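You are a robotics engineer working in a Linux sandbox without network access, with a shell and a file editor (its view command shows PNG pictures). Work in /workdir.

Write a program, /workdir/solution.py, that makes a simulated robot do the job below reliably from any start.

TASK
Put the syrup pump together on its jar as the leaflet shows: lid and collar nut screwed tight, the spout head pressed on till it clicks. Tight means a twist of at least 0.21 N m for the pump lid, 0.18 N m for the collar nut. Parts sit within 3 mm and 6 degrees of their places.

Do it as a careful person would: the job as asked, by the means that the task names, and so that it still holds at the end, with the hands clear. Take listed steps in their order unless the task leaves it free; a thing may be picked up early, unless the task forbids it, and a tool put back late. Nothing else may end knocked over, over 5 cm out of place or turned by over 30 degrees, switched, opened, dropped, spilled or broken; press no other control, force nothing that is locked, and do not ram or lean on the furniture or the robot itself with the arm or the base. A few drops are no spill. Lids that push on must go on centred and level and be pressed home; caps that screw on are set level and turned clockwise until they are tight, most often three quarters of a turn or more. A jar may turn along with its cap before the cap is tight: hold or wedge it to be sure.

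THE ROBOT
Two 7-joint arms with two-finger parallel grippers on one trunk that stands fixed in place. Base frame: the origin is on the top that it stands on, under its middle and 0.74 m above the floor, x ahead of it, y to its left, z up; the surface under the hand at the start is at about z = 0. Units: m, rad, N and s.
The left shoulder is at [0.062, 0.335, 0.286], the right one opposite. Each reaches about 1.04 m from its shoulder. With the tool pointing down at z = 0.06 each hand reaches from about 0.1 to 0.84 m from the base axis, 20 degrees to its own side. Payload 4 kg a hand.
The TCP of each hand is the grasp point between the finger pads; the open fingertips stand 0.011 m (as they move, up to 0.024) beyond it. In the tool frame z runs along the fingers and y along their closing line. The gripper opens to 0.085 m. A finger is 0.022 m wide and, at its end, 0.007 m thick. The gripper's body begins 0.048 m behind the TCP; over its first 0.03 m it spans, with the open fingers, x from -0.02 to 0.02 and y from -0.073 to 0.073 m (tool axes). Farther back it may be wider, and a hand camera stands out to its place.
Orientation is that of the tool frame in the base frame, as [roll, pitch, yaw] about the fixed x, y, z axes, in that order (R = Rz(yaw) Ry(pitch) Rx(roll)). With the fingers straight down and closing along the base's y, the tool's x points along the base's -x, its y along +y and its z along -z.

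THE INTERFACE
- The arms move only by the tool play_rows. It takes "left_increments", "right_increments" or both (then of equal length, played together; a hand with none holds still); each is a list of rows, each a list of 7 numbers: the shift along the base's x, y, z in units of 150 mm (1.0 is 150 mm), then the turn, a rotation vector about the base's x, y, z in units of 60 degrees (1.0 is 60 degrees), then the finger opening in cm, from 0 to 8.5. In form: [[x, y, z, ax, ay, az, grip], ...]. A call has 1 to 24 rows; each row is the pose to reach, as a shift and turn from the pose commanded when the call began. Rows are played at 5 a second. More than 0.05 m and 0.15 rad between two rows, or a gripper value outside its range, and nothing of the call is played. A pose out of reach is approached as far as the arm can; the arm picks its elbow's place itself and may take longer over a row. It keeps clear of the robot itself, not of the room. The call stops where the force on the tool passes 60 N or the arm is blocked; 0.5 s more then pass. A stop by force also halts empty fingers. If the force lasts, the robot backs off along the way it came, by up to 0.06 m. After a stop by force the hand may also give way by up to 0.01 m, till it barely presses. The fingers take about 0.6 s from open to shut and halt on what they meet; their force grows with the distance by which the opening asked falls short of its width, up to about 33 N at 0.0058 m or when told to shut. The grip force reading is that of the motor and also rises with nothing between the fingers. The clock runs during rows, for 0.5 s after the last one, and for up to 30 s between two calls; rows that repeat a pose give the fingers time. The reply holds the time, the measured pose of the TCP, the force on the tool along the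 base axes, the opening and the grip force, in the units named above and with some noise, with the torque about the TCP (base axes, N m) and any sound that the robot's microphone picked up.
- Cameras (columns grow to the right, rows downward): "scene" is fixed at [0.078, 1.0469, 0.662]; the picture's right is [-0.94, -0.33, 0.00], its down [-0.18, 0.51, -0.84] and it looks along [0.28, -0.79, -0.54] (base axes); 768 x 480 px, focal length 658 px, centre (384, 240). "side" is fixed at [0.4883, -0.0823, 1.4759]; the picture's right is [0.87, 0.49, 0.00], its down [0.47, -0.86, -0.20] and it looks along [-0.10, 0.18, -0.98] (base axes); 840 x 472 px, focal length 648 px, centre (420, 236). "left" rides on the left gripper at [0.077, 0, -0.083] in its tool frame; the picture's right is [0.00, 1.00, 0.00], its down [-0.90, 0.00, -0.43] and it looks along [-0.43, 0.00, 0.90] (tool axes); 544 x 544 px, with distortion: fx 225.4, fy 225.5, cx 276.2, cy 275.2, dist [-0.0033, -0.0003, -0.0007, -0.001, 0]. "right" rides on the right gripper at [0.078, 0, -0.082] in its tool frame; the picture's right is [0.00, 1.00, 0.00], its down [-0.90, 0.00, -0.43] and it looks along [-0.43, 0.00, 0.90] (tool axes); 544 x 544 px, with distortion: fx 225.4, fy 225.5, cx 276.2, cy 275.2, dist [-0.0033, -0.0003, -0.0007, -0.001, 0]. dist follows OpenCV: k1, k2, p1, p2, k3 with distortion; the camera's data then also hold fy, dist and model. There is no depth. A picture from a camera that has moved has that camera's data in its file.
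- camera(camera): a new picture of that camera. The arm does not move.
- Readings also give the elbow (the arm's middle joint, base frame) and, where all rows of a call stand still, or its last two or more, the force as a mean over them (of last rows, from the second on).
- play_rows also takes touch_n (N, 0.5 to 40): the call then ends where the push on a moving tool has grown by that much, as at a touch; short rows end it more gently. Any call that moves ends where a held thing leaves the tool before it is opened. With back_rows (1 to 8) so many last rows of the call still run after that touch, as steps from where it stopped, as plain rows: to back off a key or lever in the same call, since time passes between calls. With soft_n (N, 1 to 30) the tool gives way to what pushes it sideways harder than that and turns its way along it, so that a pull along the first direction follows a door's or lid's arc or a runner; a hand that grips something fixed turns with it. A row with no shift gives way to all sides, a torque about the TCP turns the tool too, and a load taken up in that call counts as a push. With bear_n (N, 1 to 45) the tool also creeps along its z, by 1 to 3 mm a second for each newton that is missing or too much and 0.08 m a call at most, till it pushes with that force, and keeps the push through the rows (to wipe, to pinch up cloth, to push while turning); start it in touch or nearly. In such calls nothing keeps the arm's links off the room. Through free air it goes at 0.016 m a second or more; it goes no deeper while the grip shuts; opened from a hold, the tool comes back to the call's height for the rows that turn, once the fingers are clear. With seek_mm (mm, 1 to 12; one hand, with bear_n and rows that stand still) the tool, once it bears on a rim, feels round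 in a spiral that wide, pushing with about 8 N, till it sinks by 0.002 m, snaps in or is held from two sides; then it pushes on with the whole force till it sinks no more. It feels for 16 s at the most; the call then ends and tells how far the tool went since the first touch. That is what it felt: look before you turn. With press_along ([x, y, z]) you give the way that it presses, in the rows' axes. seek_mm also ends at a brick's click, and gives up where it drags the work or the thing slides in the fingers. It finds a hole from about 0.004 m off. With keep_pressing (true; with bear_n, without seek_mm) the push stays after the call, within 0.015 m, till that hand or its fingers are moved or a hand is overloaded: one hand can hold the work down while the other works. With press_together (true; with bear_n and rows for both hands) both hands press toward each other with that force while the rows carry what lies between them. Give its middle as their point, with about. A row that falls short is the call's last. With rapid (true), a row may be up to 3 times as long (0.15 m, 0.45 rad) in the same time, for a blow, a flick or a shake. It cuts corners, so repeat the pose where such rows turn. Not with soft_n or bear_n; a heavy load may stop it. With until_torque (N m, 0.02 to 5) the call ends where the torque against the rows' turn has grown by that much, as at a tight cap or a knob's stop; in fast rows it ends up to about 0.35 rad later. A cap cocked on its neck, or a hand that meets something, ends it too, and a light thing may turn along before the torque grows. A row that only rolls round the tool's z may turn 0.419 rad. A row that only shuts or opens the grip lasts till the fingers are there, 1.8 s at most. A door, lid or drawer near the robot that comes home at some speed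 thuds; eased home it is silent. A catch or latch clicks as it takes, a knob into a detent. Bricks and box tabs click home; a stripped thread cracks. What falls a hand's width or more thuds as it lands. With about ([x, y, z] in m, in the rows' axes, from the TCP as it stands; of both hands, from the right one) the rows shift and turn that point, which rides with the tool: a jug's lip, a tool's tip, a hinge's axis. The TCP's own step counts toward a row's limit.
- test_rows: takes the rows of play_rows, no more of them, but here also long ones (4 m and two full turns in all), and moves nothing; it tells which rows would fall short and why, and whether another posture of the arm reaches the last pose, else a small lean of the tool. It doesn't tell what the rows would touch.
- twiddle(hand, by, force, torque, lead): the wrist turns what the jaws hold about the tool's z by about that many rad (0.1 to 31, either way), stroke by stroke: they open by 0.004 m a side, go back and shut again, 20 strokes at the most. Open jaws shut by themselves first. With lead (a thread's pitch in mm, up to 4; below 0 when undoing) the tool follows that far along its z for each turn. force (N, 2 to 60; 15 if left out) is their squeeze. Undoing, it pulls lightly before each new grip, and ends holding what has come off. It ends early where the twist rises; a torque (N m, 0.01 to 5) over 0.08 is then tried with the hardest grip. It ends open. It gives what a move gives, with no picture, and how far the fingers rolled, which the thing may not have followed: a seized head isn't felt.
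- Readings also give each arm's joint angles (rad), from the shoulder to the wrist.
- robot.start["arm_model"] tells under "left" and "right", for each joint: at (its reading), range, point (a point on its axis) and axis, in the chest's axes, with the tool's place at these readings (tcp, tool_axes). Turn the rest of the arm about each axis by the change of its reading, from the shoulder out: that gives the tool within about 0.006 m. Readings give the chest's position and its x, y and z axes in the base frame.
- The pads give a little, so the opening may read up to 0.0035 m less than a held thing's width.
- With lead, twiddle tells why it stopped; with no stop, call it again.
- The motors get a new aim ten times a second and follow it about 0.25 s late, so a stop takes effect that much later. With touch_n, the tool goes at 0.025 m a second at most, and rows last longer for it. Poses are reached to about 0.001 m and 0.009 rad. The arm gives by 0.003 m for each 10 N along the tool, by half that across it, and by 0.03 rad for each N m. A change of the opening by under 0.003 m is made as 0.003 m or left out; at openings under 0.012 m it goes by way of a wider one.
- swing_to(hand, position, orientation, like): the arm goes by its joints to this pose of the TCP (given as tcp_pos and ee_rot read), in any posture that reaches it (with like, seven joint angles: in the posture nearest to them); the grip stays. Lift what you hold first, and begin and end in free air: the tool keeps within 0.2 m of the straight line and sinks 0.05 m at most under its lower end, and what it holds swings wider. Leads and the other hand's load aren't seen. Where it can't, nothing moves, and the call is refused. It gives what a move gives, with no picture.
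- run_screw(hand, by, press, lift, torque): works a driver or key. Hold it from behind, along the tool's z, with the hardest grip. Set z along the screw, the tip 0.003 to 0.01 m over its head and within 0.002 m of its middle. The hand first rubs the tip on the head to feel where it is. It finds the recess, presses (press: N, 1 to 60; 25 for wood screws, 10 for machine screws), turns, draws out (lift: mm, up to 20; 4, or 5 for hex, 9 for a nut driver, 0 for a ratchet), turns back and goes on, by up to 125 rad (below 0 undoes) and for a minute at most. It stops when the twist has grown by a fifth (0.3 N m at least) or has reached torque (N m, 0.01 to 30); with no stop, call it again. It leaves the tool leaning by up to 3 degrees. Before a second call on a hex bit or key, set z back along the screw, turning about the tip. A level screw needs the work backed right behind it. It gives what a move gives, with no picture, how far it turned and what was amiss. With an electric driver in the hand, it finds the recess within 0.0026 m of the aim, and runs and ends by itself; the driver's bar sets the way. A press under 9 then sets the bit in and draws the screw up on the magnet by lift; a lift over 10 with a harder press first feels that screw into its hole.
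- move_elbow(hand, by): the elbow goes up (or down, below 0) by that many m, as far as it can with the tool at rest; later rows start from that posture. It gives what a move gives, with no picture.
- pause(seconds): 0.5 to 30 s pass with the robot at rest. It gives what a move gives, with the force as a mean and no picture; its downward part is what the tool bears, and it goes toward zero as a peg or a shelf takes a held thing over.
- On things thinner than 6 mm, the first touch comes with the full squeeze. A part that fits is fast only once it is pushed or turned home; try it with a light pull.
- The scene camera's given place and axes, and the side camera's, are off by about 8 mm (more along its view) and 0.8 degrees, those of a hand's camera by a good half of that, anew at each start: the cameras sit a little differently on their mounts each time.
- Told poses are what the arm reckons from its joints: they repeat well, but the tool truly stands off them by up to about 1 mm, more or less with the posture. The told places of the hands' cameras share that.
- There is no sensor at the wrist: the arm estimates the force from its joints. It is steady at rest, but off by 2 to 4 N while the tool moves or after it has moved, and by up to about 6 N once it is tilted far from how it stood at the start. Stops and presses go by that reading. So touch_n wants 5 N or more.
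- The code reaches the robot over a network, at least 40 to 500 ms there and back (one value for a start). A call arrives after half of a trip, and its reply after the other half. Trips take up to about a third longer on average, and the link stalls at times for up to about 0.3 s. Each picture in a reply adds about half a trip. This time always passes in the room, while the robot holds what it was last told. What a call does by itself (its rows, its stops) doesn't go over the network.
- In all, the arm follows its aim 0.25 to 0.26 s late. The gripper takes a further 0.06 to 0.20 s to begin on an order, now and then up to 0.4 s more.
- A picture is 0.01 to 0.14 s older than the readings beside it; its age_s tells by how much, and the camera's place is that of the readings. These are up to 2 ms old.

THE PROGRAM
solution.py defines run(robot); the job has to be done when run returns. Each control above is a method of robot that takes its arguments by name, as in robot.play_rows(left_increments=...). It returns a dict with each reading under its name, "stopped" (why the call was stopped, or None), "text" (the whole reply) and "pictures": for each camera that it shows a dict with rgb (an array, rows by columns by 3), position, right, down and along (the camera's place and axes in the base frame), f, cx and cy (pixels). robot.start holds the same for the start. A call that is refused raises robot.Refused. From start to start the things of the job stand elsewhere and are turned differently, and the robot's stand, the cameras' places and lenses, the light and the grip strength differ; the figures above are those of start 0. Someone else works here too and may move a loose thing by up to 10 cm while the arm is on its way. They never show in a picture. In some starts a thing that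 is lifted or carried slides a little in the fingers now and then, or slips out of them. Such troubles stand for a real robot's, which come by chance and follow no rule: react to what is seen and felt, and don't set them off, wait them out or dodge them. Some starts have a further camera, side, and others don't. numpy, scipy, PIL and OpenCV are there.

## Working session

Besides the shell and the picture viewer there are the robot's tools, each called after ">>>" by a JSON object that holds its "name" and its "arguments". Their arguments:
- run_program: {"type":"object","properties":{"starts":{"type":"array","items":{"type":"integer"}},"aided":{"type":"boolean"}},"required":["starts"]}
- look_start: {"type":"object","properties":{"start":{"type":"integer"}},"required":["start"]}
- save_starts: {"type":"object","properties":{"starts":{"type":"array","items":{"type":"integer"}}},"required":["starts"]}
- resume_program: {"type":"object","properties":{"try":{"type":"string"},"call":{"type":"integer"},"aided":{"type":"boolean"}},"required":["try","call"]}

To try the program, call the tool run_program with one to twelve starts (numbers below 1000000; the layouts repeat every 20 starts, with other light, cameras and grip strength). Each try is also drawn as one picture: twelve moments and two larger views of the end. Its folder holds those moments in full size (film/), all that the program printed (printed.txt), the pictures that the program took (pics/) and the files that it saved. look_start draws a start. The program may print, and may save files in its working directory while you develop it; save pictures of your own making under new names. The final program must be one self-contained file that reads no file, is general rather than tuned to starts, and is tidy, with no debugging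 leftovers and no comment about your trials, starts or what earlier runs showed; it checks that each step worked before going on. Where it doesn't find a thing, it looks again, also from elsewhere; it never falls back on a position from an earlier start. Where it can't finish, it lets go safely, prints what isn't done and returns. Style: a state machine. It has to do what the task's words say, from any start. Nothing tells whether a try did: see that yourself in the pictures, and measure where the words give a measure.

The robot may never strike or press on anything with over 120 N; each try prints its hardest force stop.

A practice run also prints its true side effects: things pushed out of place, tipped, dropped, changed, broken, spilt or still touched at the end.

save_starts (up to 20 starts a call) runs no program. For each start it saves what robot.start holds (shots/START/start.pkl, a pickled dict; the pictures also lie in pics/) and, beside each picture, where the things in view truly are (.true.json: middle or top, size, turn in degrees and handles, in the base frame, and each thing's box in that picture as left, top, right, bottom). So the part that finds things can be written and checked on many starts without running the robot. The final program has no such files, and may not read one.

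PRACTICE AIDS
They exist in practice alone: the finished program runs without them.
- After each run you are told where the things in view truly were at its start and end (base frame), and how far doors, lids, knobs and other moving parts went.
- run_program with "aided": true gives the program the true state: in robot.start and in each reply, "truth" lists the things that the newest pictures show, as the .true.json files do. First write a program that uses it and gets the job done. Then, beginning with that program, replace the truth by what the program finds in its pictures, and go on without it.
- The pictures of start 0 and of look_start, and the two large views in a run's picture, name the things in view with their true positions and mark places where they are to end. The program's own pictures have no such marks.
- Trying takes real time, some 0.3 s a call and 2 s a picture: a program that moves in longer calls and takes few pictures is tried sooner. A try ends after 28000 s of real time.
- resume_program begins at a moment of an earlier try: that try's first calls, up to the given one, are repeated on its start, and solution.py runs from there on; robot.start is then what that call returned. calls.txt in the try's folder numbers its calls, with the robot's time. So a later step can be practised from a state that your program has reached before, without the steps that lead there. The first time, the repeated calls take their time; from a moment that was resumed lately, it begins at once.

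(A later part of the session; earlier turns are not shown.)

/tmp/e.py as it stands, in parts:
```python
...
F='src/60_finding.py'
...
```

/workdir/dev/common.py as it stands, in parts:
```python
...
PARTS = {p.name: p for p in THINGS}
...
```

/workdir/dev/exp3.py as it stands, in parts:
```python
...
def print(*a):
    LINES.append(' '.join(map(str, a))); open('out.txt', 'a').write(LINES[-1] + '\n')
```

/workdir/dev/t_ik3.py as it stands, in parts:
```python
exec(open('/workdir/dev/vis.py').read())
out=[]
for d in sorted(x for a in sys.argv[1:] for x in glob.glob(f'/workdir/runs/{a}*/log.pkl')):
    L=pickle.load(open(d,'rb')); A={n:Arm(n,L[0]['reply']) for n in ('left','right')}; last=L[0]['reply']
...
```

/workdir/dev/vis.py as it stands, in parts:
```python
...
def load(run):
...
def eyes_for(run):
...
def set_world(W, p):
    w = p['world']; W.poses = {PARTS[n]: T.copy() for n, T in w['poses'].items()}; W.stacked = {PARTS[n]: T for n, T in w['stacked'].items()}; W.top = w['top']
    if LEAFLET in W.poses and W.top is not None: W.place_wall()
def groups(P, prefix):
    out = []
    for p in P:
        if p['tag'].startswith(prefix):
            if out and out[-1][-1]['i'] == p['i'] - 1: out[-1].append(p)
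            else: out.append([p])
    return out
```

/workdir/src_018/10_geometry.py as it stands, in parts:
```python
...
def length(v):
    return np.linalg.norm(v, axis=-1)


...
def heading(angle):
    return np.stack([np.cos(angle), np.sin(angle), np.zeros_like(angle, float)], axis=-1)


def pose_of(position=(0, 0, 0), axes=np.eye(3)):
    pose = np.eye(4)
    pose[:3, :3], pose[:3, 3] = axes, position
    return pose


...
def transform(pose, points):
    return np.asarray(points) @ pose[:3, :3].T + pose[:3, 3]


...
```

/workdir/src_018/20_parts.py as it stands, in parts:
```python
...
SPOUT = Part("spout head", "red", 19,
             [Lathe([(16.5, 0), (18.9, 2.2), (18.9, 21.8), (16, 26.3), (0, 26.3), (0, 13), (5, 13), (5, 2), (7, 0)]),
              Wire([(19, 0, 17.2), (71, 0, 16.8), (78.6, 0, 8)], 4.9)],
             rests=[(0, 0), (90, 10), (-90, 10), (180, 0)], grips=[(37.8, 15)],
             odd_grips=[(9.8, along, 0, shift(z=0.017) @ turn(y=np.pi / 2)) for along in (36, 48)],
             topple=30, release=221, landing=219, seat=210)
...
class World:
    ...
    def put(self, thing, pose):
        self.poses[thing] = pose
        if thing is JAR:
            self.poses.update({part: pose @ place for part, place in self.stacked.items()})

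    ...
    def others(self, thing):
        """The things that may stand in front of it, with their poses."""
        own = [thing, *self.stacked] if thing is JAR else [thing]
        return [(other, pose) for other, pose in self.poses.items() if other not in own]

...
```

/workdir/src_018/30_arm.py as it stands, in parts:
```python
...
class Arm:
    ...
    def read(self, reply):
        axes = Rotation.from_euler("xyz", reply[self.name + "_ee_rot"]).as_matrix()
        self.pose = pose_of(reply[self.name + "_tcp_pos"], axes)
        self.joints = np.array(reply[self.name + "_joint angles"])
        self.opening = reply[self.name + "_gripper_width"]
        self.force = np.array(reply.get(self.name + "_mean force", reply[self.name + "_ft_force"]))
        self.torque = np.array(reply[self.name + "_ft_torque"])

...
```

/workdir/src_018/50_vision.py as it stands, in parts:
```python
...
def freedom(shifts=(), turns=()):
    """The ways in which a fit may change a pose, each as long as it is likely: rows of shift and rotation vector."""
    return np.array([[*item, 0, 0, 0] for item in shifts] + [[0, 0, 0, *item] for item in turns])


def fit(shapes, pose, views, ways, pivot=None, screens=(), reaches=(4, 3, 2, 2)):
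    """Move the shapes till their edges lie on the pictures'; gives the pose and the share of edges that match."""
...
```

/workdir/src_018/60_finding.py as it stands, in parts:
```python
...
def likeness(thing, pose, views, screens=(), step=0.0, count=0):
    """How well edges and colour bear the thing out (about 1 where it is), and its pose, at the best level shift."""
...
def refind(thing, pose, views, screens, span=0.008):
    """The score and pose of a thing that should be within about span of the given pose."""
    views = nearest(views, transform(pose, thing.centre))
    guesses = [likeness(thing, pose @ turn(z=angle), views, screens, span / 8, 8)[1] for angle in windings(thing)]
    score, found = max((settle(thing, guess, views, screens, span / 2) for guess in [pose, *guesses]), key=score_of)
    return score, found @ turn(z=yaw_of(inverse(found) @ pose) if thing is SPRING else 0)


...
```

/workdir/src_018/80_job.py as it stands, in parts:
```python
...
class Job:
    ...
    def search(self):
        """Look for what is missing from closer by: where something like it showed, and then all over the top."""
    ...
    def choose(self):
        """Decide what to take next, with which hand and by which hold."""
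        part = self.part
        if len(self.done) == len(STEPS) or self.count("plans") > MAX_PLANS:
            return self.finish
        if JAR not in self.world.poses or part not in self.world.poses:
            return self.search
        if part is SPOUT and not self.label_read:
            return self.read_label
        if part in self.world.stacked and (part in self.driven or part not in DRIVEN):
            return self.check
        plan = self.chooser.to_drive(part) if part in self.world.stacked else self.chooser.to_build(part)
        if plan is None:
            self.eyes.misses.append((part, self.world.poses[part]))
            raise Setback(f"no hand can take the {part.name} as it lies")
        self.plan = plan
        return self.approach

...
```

View /workdir/view/s.png

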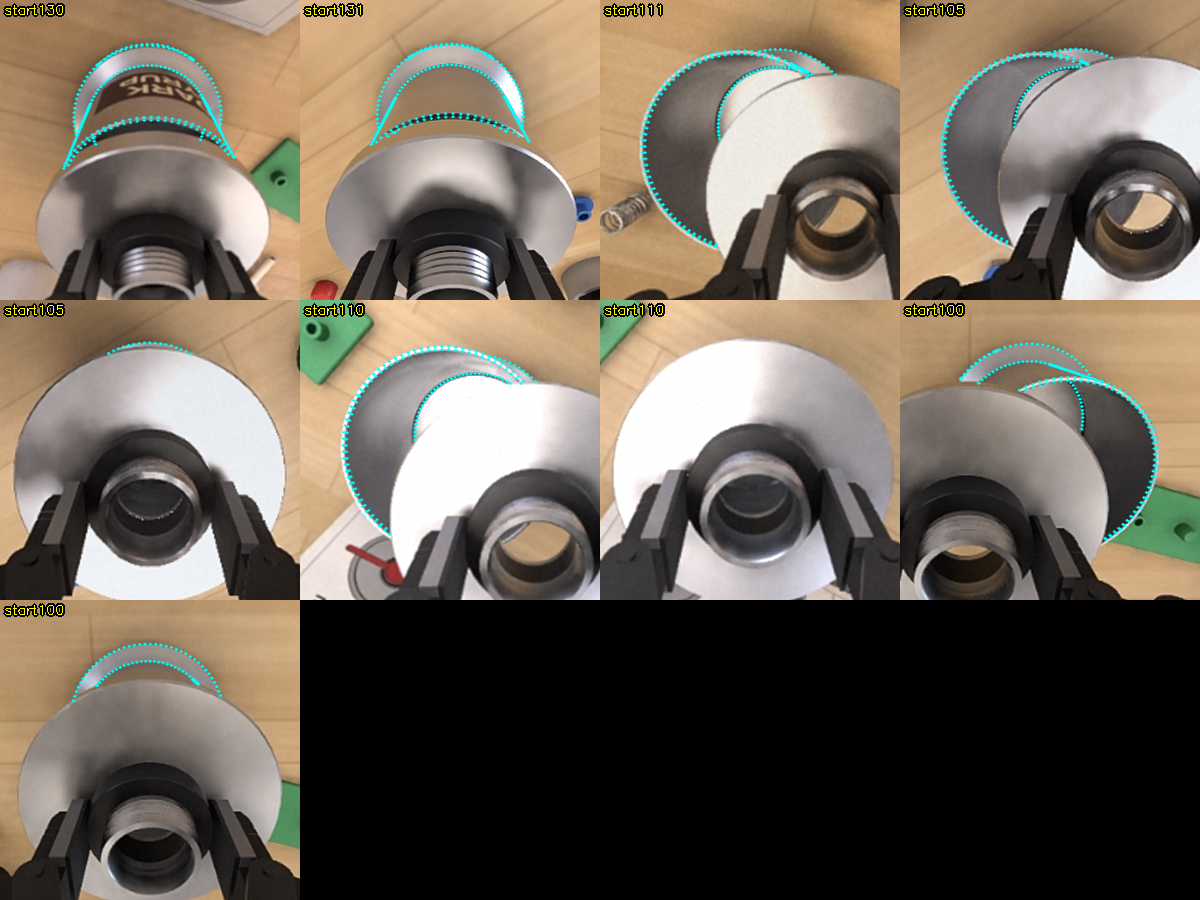

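```bash
cd /workdir && for r in runs/01[456]_* runs/020_*; do [ -f $r/out.txt ] && awk -v r=${r#runs/} '/^#/{s=$3" "$4" "$5} s=="insert collar nut" && /lower/{f=$0; sub(/.*foot/,"",f)} s=="check collar nut" && /on pump/ {o=$0; sub(/.*off/,"",o); sub(/yaw.*/,"",o); O=O" |"o} s=="screw collar nut" && /twist/{t=$0; sub(/.*total /,"",t); sub(/ .*/,"",t)} END{print r,"foot",f,O,"| turned",t}' $r/out.txt; done | grep -v "turned $"; echo; for r in runs/01[456]_* runs/020_*; do [ -f $r/out.txt ] && awk '/^#/{s=$3" "$4" "$5} s~/^check/ && /on pump/ {print s, $0}' $r/out.txt; done | python3 -c "
import sys,re,numpy as np,collections
D=collections.defaultdict(list)
for l in sys.stdin:
    m=re.search(r'on pump (\w+ \w+) ([\d.-]+) off \[(.*?)\] lean ([\d.]+)',l); D[m[1]].append([float(m[2]),*map(float,m[3].split()),float(m[4])])
for k,v in D.items():
    v=np.array(v); print(k,len(v),'lean top',np.sort(v[:,4])[-6:],'z top',np.sort(v[:,3])[-5:],'score low',np.sort(v[:,0])[:4])
"
```

```text
014_start73 foot  146.3 err [1.4 0.3 0.8] 1.4deg  | [ 0.6 -0.1 -0.1] lean 0.9  | [-0.9 -0.3  0.9] lean 1.8  | turned 18.94
014_start74 foot  145.6 err [ 0.5 -0.2  0.1] 0.1deg  | [0.1 0.  0.3] lean 0.2  | [-0.4  0.1  0.1] lean 1.2  | turned 18.92
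014_start75 foot  145.5 err [-0.1 -1.  -0. ] 0.0deg  | [-0.2  0.9  0.8] lean 1.8  | [-0.5 -0.4  0.7] lean 0.9  | turned 19.01
014_start76 foot  146.2 err [-0.5  0.3  0.7] 0.2deg  | [-0.6 -0.2  0.2] lean 1.3  | [-0.5 -0.   0.3] lean 0.9  | turned 18.92
014_start77 foot  145.0 err [-0.5  0.  -0.5] 0.1deg  | [-0.5  0.4 -1.2] lean 1.8  | [-0.1 -0.1 -0. ] lean 0.6  | turned 19.12
014_start78 foot  145.9 err [0.3 0.3 0.4] 0.3deg  | [0.5 0.2 0.5] lean 0.7  | [ 0.3 -0.4  0.1] lean 0.9  | turned 18.94
014_start79 foot  145.4 err [-0.1  0.2 -0.1] 0.2deg  | [-0.4  0.   0.2] lean 0.3  | [-0.6 -0.1  0.2] lean 1.3  | turned 18.95
014_start81 foot  145.0 err [ 0.7 -0.1 -0.5] 0.2deg  | [ 0.1 -0.1 -0.2] lean 0.2  | [-0.8 -0.2  0.4] lean 0.8  | turned 19.11
014_start82 foot  146.0 err [-0.3  0.8 -0.5] 2.7deg  | [ 0.1 -0.5  0.3] lean 1.1  | [-0.5 -0.2  0.1] lean 1.3  | turned 19.06
014_start83 foot  145.9 err [ 1.  -0.3  0.4] 0.2deg  | [-0.6 -0.3  0.6] lean 0.3  | [ 0.1 -0.4 -0.5] lean 1.3  | turned 19.07
014_start91 foot  145.3 err [ 0.9 -1.  -0.2] 0.2deg  | [0.1 0.8 0.9] lean 1.3  | [-0.4 -0.1  0.4] lean 0.6  | turned 18.97
015_start84 foot  144.9 err [ 1.1 -0.4 -0.6] 0.2deg  | [ 0.  -0.   0.5] lean 0.0  | [ 0.6 -0.2  0. ] lean 1.2  | turned 19.15
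015_start86 foot  145.6 err [ 0.4 -0.6  0.1] 0.2deg  | [-0.4  1.1  1.3] lean 1.5  | [-1.2 -0.5  1.1] lean 1.8  | turned 18.97
015_start87 foot  139.8 err [-3.8 -0.7 -9.6] 21.3deg  | [-0.3  0.  -0.4] lean 0.2  | [-0.3 -0.3  0.2] lean 0.7  | turned 19.12
015_start88 foot  145.2 err [-0.1 -0.8 -0.3] 0.3deg  | [0.4 0.9 0. ] lean 1.8  | [-0.2  0.4  5.5] lean 1.1  | [-0.1  0.6  5.6] lean 1.2  | [-0.2  0.6  5.8] lean 1.2  | [-0.2  0.4  5.5] lean 1.1  | [-0.2  0.5  5.8] lean 1.2  | [-0.4  0.4  5.5] lean 1.3  | [-0.2  0.3  5.4] lean 1.1  | [-0.2  0.5  5.7] lean 1.2  | [-0.3  0.5  5.7] lean 1.3  | [-0.2  0.4  5.4] lean 1.2  | [-0.2  0.5  5.5] lean 1.2  | [-0.3  0.5  5.5] lean 1.3  | [-0.2  0.3  5.3] lean 1.0  | [-0.   0.4  5.7] lean 1.1  | [-0.1  0.2  5.7] lean 1.2  | [-0.2  0.4  5.5] lean 1.1  | [-0.1  0.6  5.6] lean 1.2  | [-0.2  0.5  5.7] lean 1.2  | [-0.1  0.5  5.4] lean 1.1  | [-0.1  0.6  5.4] lean 1.3  | [-0.2  0.5  5.5] lean 1.3  | [-0.2  0.2  5. ] lean 1.1  | [-0.3  0.4  5.2] lean 1.3  | [-0.3  0.2  5. ] lean 1.3  | [-0.2  0.3  5.3] lean 1.1  | [-0.1  0.5  5.8] lean 1.0  | [-0.1  0.2  5.7] lean 1.1  | [-0.2  0.2  5.3] lean 1.1  | [-0.1  0.6  5.7] lean 1.2  | [-0.2  0.4  5.5] lean 1.2  | [-0.2  0.3  5.2] lean 1.1  | [-0.2  0.6  5.8] lean 1.2  | [-0.2  0.4  5.6] lean 1.2  | [-0.2  0.2  5.2] lean 1.1  | [-0.1  0.6  5.9] lean 1.2  | [-0.1  0.3  5.5] lean 1.1  | [-0.2  0.3  5.1] lean 1.2  | [-0.2  0.5  5.4] lean 1.3  | [-0.2  0.4  5.5] lean 1.3  | [-0.2  0.3  5.2] lean 1.3  | [-0.1  0.6  5.6] lean 1.2  | [-0.2  0.5  5.5] lean 1.2  | [-0.1  0.3  5.2] lean 1.0  | [-0.1  0.5  5.6] lean 1.2  | [-0.2  0.4  5.4] lean 1.1  | [-0.2  0.4  5.3] lean 1.1  | [-0.2  0.6  5.6] lean 1.2  | [-0.2  0.5  5.4] lean 1.2  | turned 11.18
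015_start90 foot  144.9 err [ 0.  -0.2 -0.6] 0.1deg  | [ 0.  -0.1  0.3] lean 0.1  | [-0.3 -0.8  0.8] lean 0.5  | turned 19.29
015_start92 foot  145.8 err [0.  0.6 0.3] 0.2deg  | [-0.2 -0.   0.1] lean 0.5  | [-0.1 -0.4 -0.5] lean 1.2  | turned 18.99
015_start93 foot  145.9 err [ 0.4 -0.2  0.4] 0.1deg  | [ 0.5 -0.3  0.8] lean 1.2  | [-0.5 -0.2  0.1] lean 0.8  | turned 18.95
015_start94 foot  145.3 err [ 0.6 -0.5 -0.2] 0.2deg  | [-0.  -0.4  0.4] lean 0.8  | [-0.2  0.4 -0. ] lean 1.5  | turned 19.13
015_start95 foot  145.2 err [-0.4  1.1 -0.3] 0.2deg  | [0.  1.  0.6] lean 2.7  | [ 0.1 -0.9 -0.2] lean 1.0  | turned 18.98
015_start98 foot  145.8 err [0.  0.4 0.3] 0.2deg  | [-0.1  0.8  0.5] lean 1.9  | [ 0.1 -0.2 -0.4] lean 1.1  | turned 18.95
016_start100 foot  145.0 err [ 0.3  0.4 -0.5] 0.2deg  | [0.  0.1 1. ] lean 0.2  | [-0.9 -0.4  1.1] lean 0.6  | turned 19.13
016_start101 foot  145.5 err [-1.1  0.3 -0. ] 0.1deg  | [0.3 0.6 0.6] lean 1.1  | [-0.4 -0.6  0.3] lean 1.2  | turned 19.02
016_start102 foot  144.8 err [ 1.3  0.2 -0.7] 0.2deg  | [-0.  -0.5 -0.3] lean 1.4  | [-0.6 -0.2 -0.6] lean 1.4  | turned 19.01
016_start103 foot  145.8 err [-0.5 -0.4  0.3] 0.9deg  | [-0.1 -0.3  0. ] lean 0.5  | [-0.1 -0.2 -0.1] lean 0.1  | turned 19.26
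016_start104 foot  145.3 err [ 0.  -0.1 -0.2] 0.1deg  | [ 0.2 -0.1 -0.3] lean 0.4  | [ 0.1 -0.4  0.4] lean 0.6  | turned 19.18
016_start105 foot  145.7 err [-1.1 -0.2  0.2] 0.3deg  | [ 0.1 -0.3  0.9] lean 0.2  | [-0.4 -0.5 -0. ] lean 1.1  | turned 18.97
016_start106 foot  145.0 err [ 0.4 -0.6 -0.5] 0.3deg  | [-0.2  0.8  0.4] lean 1.7  | [-0.5  0.2  0.1] lean 1.5  | turned 19.02
016_start107 foot  146.1 err [ 0.4 -0.8  0.6] 0.2deg  | [ 0.   0.1 -0.3] lean 0.2  | [ 0.2 -0.1 -0.5] lean 0.2  | turned 19.02
016_start108 foot  146.0 err [-0.  -0.9  0.5] 0.2deg  | [0.3 0.8 1.4] lean 0.9  | [-0.5 -0.   0.3] lean 1.0  | turned 19.16
016_start109 foot  145.4 err [-0.  -0.1 -0.1] 0.2deg  | [-0.6  0.4  0.7] lean 0.7  | [-0.5 -0.1 -0. ] lean 1.2  | turned 19.15
016_start111 foot  145.4 err [-0.2  0.3 -0.1] 0.2deg  | [-0.   0.7  0.3] lean 2.2  | [-0.  -0.1 -0.2] lean 1.6  | turned 19.08
020_start130 foot  145.6 err [0.4 0.2 0.1] 0.1deg  | [ 0.1 -0.1  0.2] lean 1.0  | [-0.1 -0.5 -0.1] lean 0.9  | turned 19.07
020_start131 foot  146.0 err [-0.9  2.   0.5] 0.7deg  | [ 0.  -0.7  0.3] lean 0.9  | [-0.5 -0.4  0.1] lean 1.1  | turned 18.99
020_start143 foot  146.5 err [-1.  -0.4  0. ] 2.0deg  | [0.7 0.3 0.6] lean 1.2  | [ 0.2 -0.3 -0.1] lean 1.1  | turned 18.97

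pump lid 76 lean top [0.4 0.5 0.5 0.5 2.1 2.2] z top [0.4 0.9 1.  1.1 1.6] score low [0.79 0.87 0.89 0.89]
pump barrel 42 lean top [0.8 0.9 1.  1.  1.2 1.5] z top [0.6 0.7 0.9 1.1 1.2] score low [0.19 0.23 0.48 0.55]
pump plunger 65 lean top [1.5 1.5 1.6 1.6 1.6 1.6] z top [0.8 0.8 1.  1.1 1.6] score low [0.13 0.14 0.15 0.17]
guide bush 36 lean top [1.  1.1 1.2 1.2 1.2 1.2] z top [ 1.   1.4  1.5  1.6 12.3] score low [0.92 0.93 0.94 0.97]
collar nut 117 lean top [1.8 1.8 1.8 1.9 2.2 2.7] z top [5.8 5.8 5.8 5.8 5.9] score low [0.72 0.75 0.76 0.76]
portion ring 35 lean top [0.6 0.7 0.8 0.9 0.9 0.9] z top [1.8 2.  2.1 2.4 7.2] score low [0.87 0.99 1.02 1.08]
spout head 39 lean top [1.9 1.9 2.  3.8 3.9 4.2] z top [2.1 2.1 2.1 2.2 2.3] score low [0.74 0.81 0.91 0.98]
```

```bash
cd /workdir && export OMP_NUM_THREADS=1 && cat > dev/t_there.py <<'E'
exec(open('/workdir/dev/vis.py').read())
rng=np.random.default_rng(0); R=[]
for run in sorted(os.path.basename(d) for a in sys.argv[2:] for d in glob.glob(f'/workdir/runs/{a}*'))[int(sys.argv[1])::2]:
    P,eyes,look=eyes_for(run); W=eyes.world
    for G in groups(P,'approach'):
      for p in G[:2]:
        set_world(W,p); name=p['tag'].partition(' ')[2]; th=PARTS[name]
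        if th in W.stacked or name not in p['T'] or th not in W.poses or W.poses[th][2,3]>0.1: continue
        t=p['T'][name]; V=[look(p)]; mid=lambda T: length(transform(T,(0.032*(th is SPOUT),0,t['size'][2]/2))-t['centre'])*1000
        T0=W.poses[th]
        for k in range(3):
            W.put(th,pose_of(heading(rng.uniform(0,7))*rng.uniform(0.025,0.07)*(k>0))@T0)
            T=eyes.refind(th,V)[1]; S=W.others(th)
            R.append((name,run,p['n'],mid(T),likeness(th,T,V,S)[0],fit(th.shapes,T,V,freedom(0.0003*np.eye(3)),None,S,(2,))[1]))
pickle.dump(R,open(f'/tmp/there{sys.argv[1]}.pkl','wb'))
E
(timeout 570 python3 dev/t_there.py 0 015 016 020 & timeout 570 python3 dev/t_there.py 1 015 016 020; wait); python3 - <<'E'
import pickle,numpy as np
np.set_printoptions(precision=2,suppress=True,linewidth=200)
R=pickle.load(open('/tmp/there0.pkl','rb'))+pickle.load(open('/tmp/there1.pkl','rb'))
for n in sorted({r[0] for r in R}):
    A=np.array([r[3:] for r in R if r[0]==n]); T=A[A[:,0]<4]; F=A[A[:,0]>8]
    print(n,len(T),len(F),'true like',np.sort(T[:,1])[:4],'match',np.sort(T[:,2])[:4],'| false like',np.sort(F[:,1])[-4:],'match',np.sort(F[:,2])[-4:])
E
```

```text
collar nut 68 148 true like [0.7  0.79 0.84 0.84] match [0.44 0.46 0.51 0.51] | false like [0.38 0.4  0.7  0.78] match [0.2  0.23 0.28 0.37]
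guide bush 61 125 true like [0.82 0.92 0.94 0.95] match [0.45 0.45 0.46 0.47] | false like [0.15 0.21 0.45 0.71] match [0.11 0.13 0.14 0.16]
portion ring 48 101 true like [0.97 0.99 1.   1.01] match [0.48 0.49 0.51 0.53] | false like [0.06 0.07 0.09 0.14] match [0.09 0.1  0.15 0.24]
pump barrel 76 152 true like [0.84 0.94 0.94 0.95] match [0.54 0.54 0.55 0.56] | false like [0.6  0.62 0.68 0.7 ] match [0.24 0.26 0.33 0.37]
pump lid 72 166 true like [0.89 0.93 0.94 0.96] match [0.55 0.56 0.57 0.57] | false like [0.35 0.35 0.37 0.38] match [0.09 0.14 0.2  0.21]
pump plunger 69 147 true like [0.81 0.81 0.82 0.84] match [0.22 0.27 0.28 0.28] | false like [0.5  0.53 0.53 0.57] match [0.25 0.25 0.27 0.32]
pump spring 64 128 true like [0.58 0.8  0.8  0.81] match [0.17 0.18 0.21 0.23] | false like [0.36 0.37 0.58 0.67] match [0.15 0.16 0.18 0.28]
spout head 74 152 true like [0.81 0.87 0.88 0.91] match [0.45 0.45 0.46 0.46] | false like [0.42 0.44 0.47 0.52] match [0.17 0.17 0.18 0.2 ]
valve ball 60 120 true like [0.87 1.   1.   1.01] match [0.13 0.13 0.16 0.17] | false like [0.07 0.08 0.09 0.12] match [0.08 0.08 0.09 0.11]
```

```bash
cd /workdir && ls && wc -l src/*.py && cat src/30_arm.py
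```

```text
build.py
dev
pics
runs
shots
solution.py
src
src_015
src_016
src_017
src_018
start0
view
   146 src/10_geometry.py
   149 src/15_shapes.py
   213 src/20_parts.py
   219 src/30_arm.py
   275 src/40_planner.py
   192 src/50_vision.py
   194 src/60_finding.py
   155 src/65_eyes.py
   184 src/70_holds.py
   477 src/80_job.py
  2204 total


# ----------------------------------------------------------------------------
# The arms: kinematics, body and the calls that move them
# ----------------------------------------------------------------------------

FULL_OPENING = 0.085
ROW_STEP, ROW_TURN, ROWS_PER_CALL = 0.046, 0.14, 24
JOINT_STEP, JOINT_MARGIN = 0.15, 0.06
GIVE = 0.0003  # metres that the arm yields for each newton along the tool
NO_LOAD = np.zeros((0, 4))


def tip_depth(opening):
    """How far the fingertips stand beyond the TCP; the fingers swing on an arc."""
    return np.sqrt(0.0571 ** 2 - (opening / 2 - 0.0051) ** 2) - 0.0327


def hand_spheres(opening):
    """Rows of x, y, z and radius, in the tool frame, that cover the gripper, its cameras and the box on its back."""
    tip, half = tip_depth(opening), opening / 2
    central = [(0, 0, -0.100, 0.042), (0, 0, -0.140, 0.046), (0.085, 0, -0.093, 0.028), (0.055, 0, -0.112, 0.022),
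               (0, 0, -0.062, 0.014)]
    paired = [(0.060, 0.026, -0.168, 0.028), (-0.043, 0.009, -0.096, 0.021), (-0.043, 0.009, -0.115, 0.021),
              (0, 0.054, -0.085, 0.021), (0, 0.020, -0.073, 0.025), (0, half + 0.022, tip - 0.060, 0.018),
              *[(x, half + 0.013, tip - 0.048, 0.012) for x in (-0.005, 0.005)],
              *[(0, half + 0.0075, tip - back, 0.0075) for back in (0.014, 0.028)],
              *[(x, half + 0.0035, tip - back, 0.0035)
                for x in (-0.0075, 0.0075) for back in (0.0035, 0.013, 0.023, 0.034)],
              (0, half + 0.0035, tip - 0.0035, 0.0035)]
    return np.array(central + [(x, side * y, z, radius) for x, y, z, radius in paired for side in (1, -1)])


class Arm:
    """One arm: its model, its last readings and the pose that it was last told."""

    # Spheres along the links: from joint, to joint, share of the way, radius.
    LINKS = np.array([(1, 3, 0.4, 0.055), (1, 3, 0.6, 0.055), (1, 3, 0.8, 0.06), (1, 3, 1.0, 0.07),
                      (3, 5, 0.25, 0.055), (3, 5, 0.5, 0.05), (3, 5, 0.75, 0.05), (3, 5, 1.0, 0.06),
                      (5, 6, 0.4, 0.052), (5, 6, 0.75, 0.048)])
    HAND = np.array([(0, 0.03, -0.015, 0.036), (0, -0.03, -0.015, 0.036),
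                     (0, 0.04, -0.07, 0.045), (0, -0.04, -0.07, 0.045),
                     (-0.01, 0, -0.12, 0.056), (0.08, 0, -0.095, 0.034), (0.055, 0, -0.168, 0.05)])

    def __init__(self, name, start):
        model = start["arm_model"][name]
        chest = pose_of(start["chest position"], np.transpose(start["chest axes"]))
        self.name = name
        self.rest = np.array(model["at"])
        self.low, self.high = np.transpose(model["range"])
        self.points = transform(chest, model["point"])
        self.axes = unit(np.array(model["axis"]) @ chest[:3, :3].T)
        self.cross = np.cross(self.axes[:, None], -np.eye(3))
        self.tool = chest @ pose_of(model["tcp"], Rotation.from_matrix(np.transpose(model["tool_axes"])).as_matrix())
        self.base = self.points[0] * (1, 1, 0)
        self.read(start)
        self.aim, self.aim_readings, self.order = self.pose, 1, FULL_OPENING
        self.load = NO_LOAD

    def read(self, reply):
        axes = Rotation.from_euler("xyz", reply[self.name + "_ee_rot"]).as_matrix()
        self.pose = pose_of(reply[self.name + "_tcp_pos"], axes)
        self.joints = np.array(reply[self.name + "_joint angles"])
        self.opening = reply[self.name + "_gripper_width"]
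        self.force = np.array(reply.get(self.name + "_mean force", reply[self.name + "_ft_force"]))
        self.torque = np.array(reply[self.name + "_ft_torque"])

    def forward(self, joints):
        """For rows of joint angles: the tool poses, and each joint's point and axis."""
        count = len(joints)
        rotation, origin = np.tile(np.eye(3), (count, 1, 1)), np.zeros((count, 3))
        points, axes = np.empty((count, 7, 3)), np.empty((count, 7, 3))
        for i, cross in enumerate(self.cross):
            points[:, i], axes[:, i] = rotation @ self.points[i] + origin, rotation @ self.axes[i]
            angle = (joints[:, i] - self.rest[i])[:, None, None]
            rotation = rotation @ (np.eye(3) + np.sin(angle) * cross + (1 - np.cos(angle)) * (cross @ cross))
            origin = points[:, i] - rotation @ self.points[i]
        poses = np.tile(np.eye(4), (count, 1, 1))
        poses[:, :3, :3], poses[:, :3, 3] = rotation @ self.tool[:3, :3], rotation @ self.tool[:3, 3] + origin
        return poses, points, axes

    def solve(self, joints, goals, rounds=8):
        """Go to the goals by the least joint motion, as the arm does; gives joints and whether they got there."""
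        for _ in range(rounds):
            poses, points, axes = self.forward(joints)
            error = np.hstack(gap(poses, goals))
            jacobian = np.concatenate([np.cross(axes, poses[:, None, :3, 3] - points), axes], axis=2)
            normal = np.swapaxes(jacobian, 1, 2) @ jacobian + 2e-5 * np.eye(6)
            step = (jacobian @ np.linalg.solve(normal, error[..., None]))[..., 0]
            joints = joints + step / np.maximum(1, np.abs(step).max(axis=1, keepdims=True) / 0.3)
        return joints, (np.abs(error).max(axis=1) < 0.003) & (self.slack(joints) > JOINT_MARGIN)

    def slack(self, joints):
        """How far each posture is from a joint's end or from a stretched elbow."""
        return np.minimum(np.minimum(joints - self.low, self.high - joints).min(axis=-1), joints[..., 3] - 0.2)

    def postures(self, goals, swivels=(0.0,)):
        """Elbow-up postures for each goal, by swivel and wrist flip: (goals, kinds, 7), and which are good."""
        straight, points, axes = (item[0] for item in self.forward(np.zeros((1, 7))))
        sense = np.sign(axes[:, 2])
        upper, fore, hand = np.diff([points[1, 2], points[3, 2], points[5, 2], straight[2, 3]])
        shape = (len(goals), 2 * len(swivels))
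        goals = np.repeat(goals, shape[1], axis=0)
        swivel = np.tile(np.repeat(swivels, 2), shape[0])
        flip = np.tile([1, -1], len(goals) // 2)

        wrist = goals[:, :3, 3] - hand * goals[:, :3, 2] - self.base - UP * points[1, 2]
        bend = np.arccos(np.clip((length(wrist) ** 2 - upper ** 2 - fore ** 2) / (2 * upper * fore), -0.9, 0.99))
        radius = length(wrist[:, :2])
        aside = np.arcsin(np.clip(fore * np.sin(bend) * np.sin(swivel) / radius, -0.95, 0.95))
        joints = np.zeros((len(goals), 7))
        joints[:, 0] = sense[0] * wrap(np.arctan2(wrist[:, 1], wrist[:, 0]) - aside)
        joints[:, 1] = (np.arctan2(radius * np.cos(aside), wrist[:, 2])
                        - np.arctan2(fore * np.sin(bend) * np.cos(swivel), upper + fore * np.cos(bend)))
        joints[:, 2], joints[:, 3] = sense[2] * swivel, bend

        poses, _, axes = self.forward(joints)
        basis = np.stack([np.cross(axes[:, 5], poses[:, :3, 2]), axes[:, 5], poses[:, :3, 2]], axis=2)
        rest = np.swapaxes(basis, 1, 2) @ goals[:, :3, :3] @ np.swapaxes(poses[:, :3, :3], 1, 2) @ basis
        joints[:, 4] = sense[4] * np.arctan2(flip * rest[:, 1, 2], flip * rest[:, 0, 2])
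        joints[:, 5] = flip * np.arccos(np.clip(rest[:, 2, 2], -1, 1))
        joints[:, 6] = sense[6] * np.arctan2(flip * rest[:, 2, 1], -flip * rest[:, 2, 0])
        joints, good = self.solve(joints, goals)
        return joints.reshape(*shape, 7), good.reshape(shape)

    def link_spheres(self, points):
        first, second = self.LINKS[:, 0].astype(int), self.LINKS[:, 1].astype(int)
        return points[:, first] + self.LINKS[:, 2:3] * (points[:, second] - points[:, first]), self.LINKS[:, 3]

    def outline(self, joints):
        """Centres, for each posture, and radii of a few spheres that cover the arm; the last seven are the hand."""
        poses, points, _ = self.forward(joints)
        centres, radii = self.link_spheres(points)
        shoulder = np.stack([points[:, 1], 0.8 * points[:, 1] + 0.2 * points[:, 3]], axis=1)
        return (np.concatenate([shoulder, centres, transform_all(poses, self.HAND[:, :3])], axis=1),
                np.r_[0.072, 0.058, radii, self.HAND[:, 3]])


class Rig:
    """The robot's controls, in terms of poses."""

    def __init__(self, robot):
        self.robot = robot
        self.arms = [Arm(name, robot.start) for name in ("left", "right")]

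    def other(self, arm):
        return self.arms[arm is self.arms[0]]

    def call(self, control, **arguments):
        try:
            reply = getattr(self.robot, control)(**arguments)
        except self.robot.Refused as refusal:
            raise Setback(f"{control} was refused: {refusal}") from refusal
        if "left_tcp_pos" in reply:
            for arm in self.arms:
                arm.read(reply)
        return reply

    def special(self, control, arm, **arguments):
        """Use a control that steers the hand by itself."""
        reply = self.call(control, hand=arm.name, **arguments)
        arm.aim, arm.aim_readings = arm.pose, 0
        return reply

    def play(self, arm, path, **options):
        """Play rows of poses; tells whether all were played, and gives the last reply."""
        for first in range(0, len(path), ROWS_PER_CALL):
            chunk = np.asarray(path[first:first + ROWS_PER_CALL])
            offset, rotation = gap(arm.aim, chunk)
            rows = np.column_stack([offset / 0.15, rotation / (60 * DEGREE), np.full(len(chunk), 100 * arm.order)])
            reply = self.call("play_rows", **{arm.name + "_increments": rows.tolist()}, **options)
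            whole = not reply["stopped"] and not any(words in reply["text"] for words in ("out of reach", "would meet"))
            self.track_aim(arm, chunk[-1], whole, options)
            if not whole:
                break
        return whole, reply

    @staticmethod
    def track_aim(arm, told, whole, options):
        """Rows count from the commanded pose: follow it, and learn it better from the readings after free moves."""
        offset, rotation = gap(arm.aim, told)
        if not whole and "touch_n" in options:
            share = gap(arm.aim, arm.pose)[0] @ offset / (offset @ offset + 1e-12)
            arm.aim, arm.aim_readings = moved(arm.aim, share * offset, share * rotation), 0
        elif not whole:
            arm.aim, arm.aim_readings = arm.pose, 0
        elif "bear_n" in options:
            arm.aim, arm.aim_readings = moved(told, UP * (arm.pose[2, 3] - told[2, 3] - GIVE * options["bear_n"])), 0
        elif (length(offset) > 0.004 or length(rotation) > 0.1) and length(arm.force) < 7:
            arm.aim_readings += 1
            arm.aim = moved(told, *np.divide(gap(told, arm.pose), arm.aim_readings))
        else:
            arm.aim = told

    def glide(self, arm, *goals, step=ROW_STEP, **options):
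        """Move in straight lines through the goals."""
        path = []
        for start, goal in zip([arm.aim, *goals], goals):
            offset, rotation = gap(start, goal)
            path.extend(between(start, goal, 1 + int(max(length(offset) / step, length(rotation) / ROW_TURN))))
        return self.play(arm, path, **options)

    @staticmethod
    def insist(outcome):
        """Raise a setback unless the move went all the way."""
        whole, reply = outcome
        if not whole:
            raise Setback("a move ended early: " + (reply["stopped"] or "out of reach"))

    def stay(self, arm, rows=1, **options):
        return self.play(arm, [arm.aim] * rows, **options)[1]

    def set_fingers(self, arm, opening):
        arm.order = float(np.clip(opening, 0, FULL_OPENING))
        self.stay(arm, 2)

    def picture(self, arm):
        self.stay(arm)
        return self.call("camera", camera=arm.name)["pictures"][arm.name]
```

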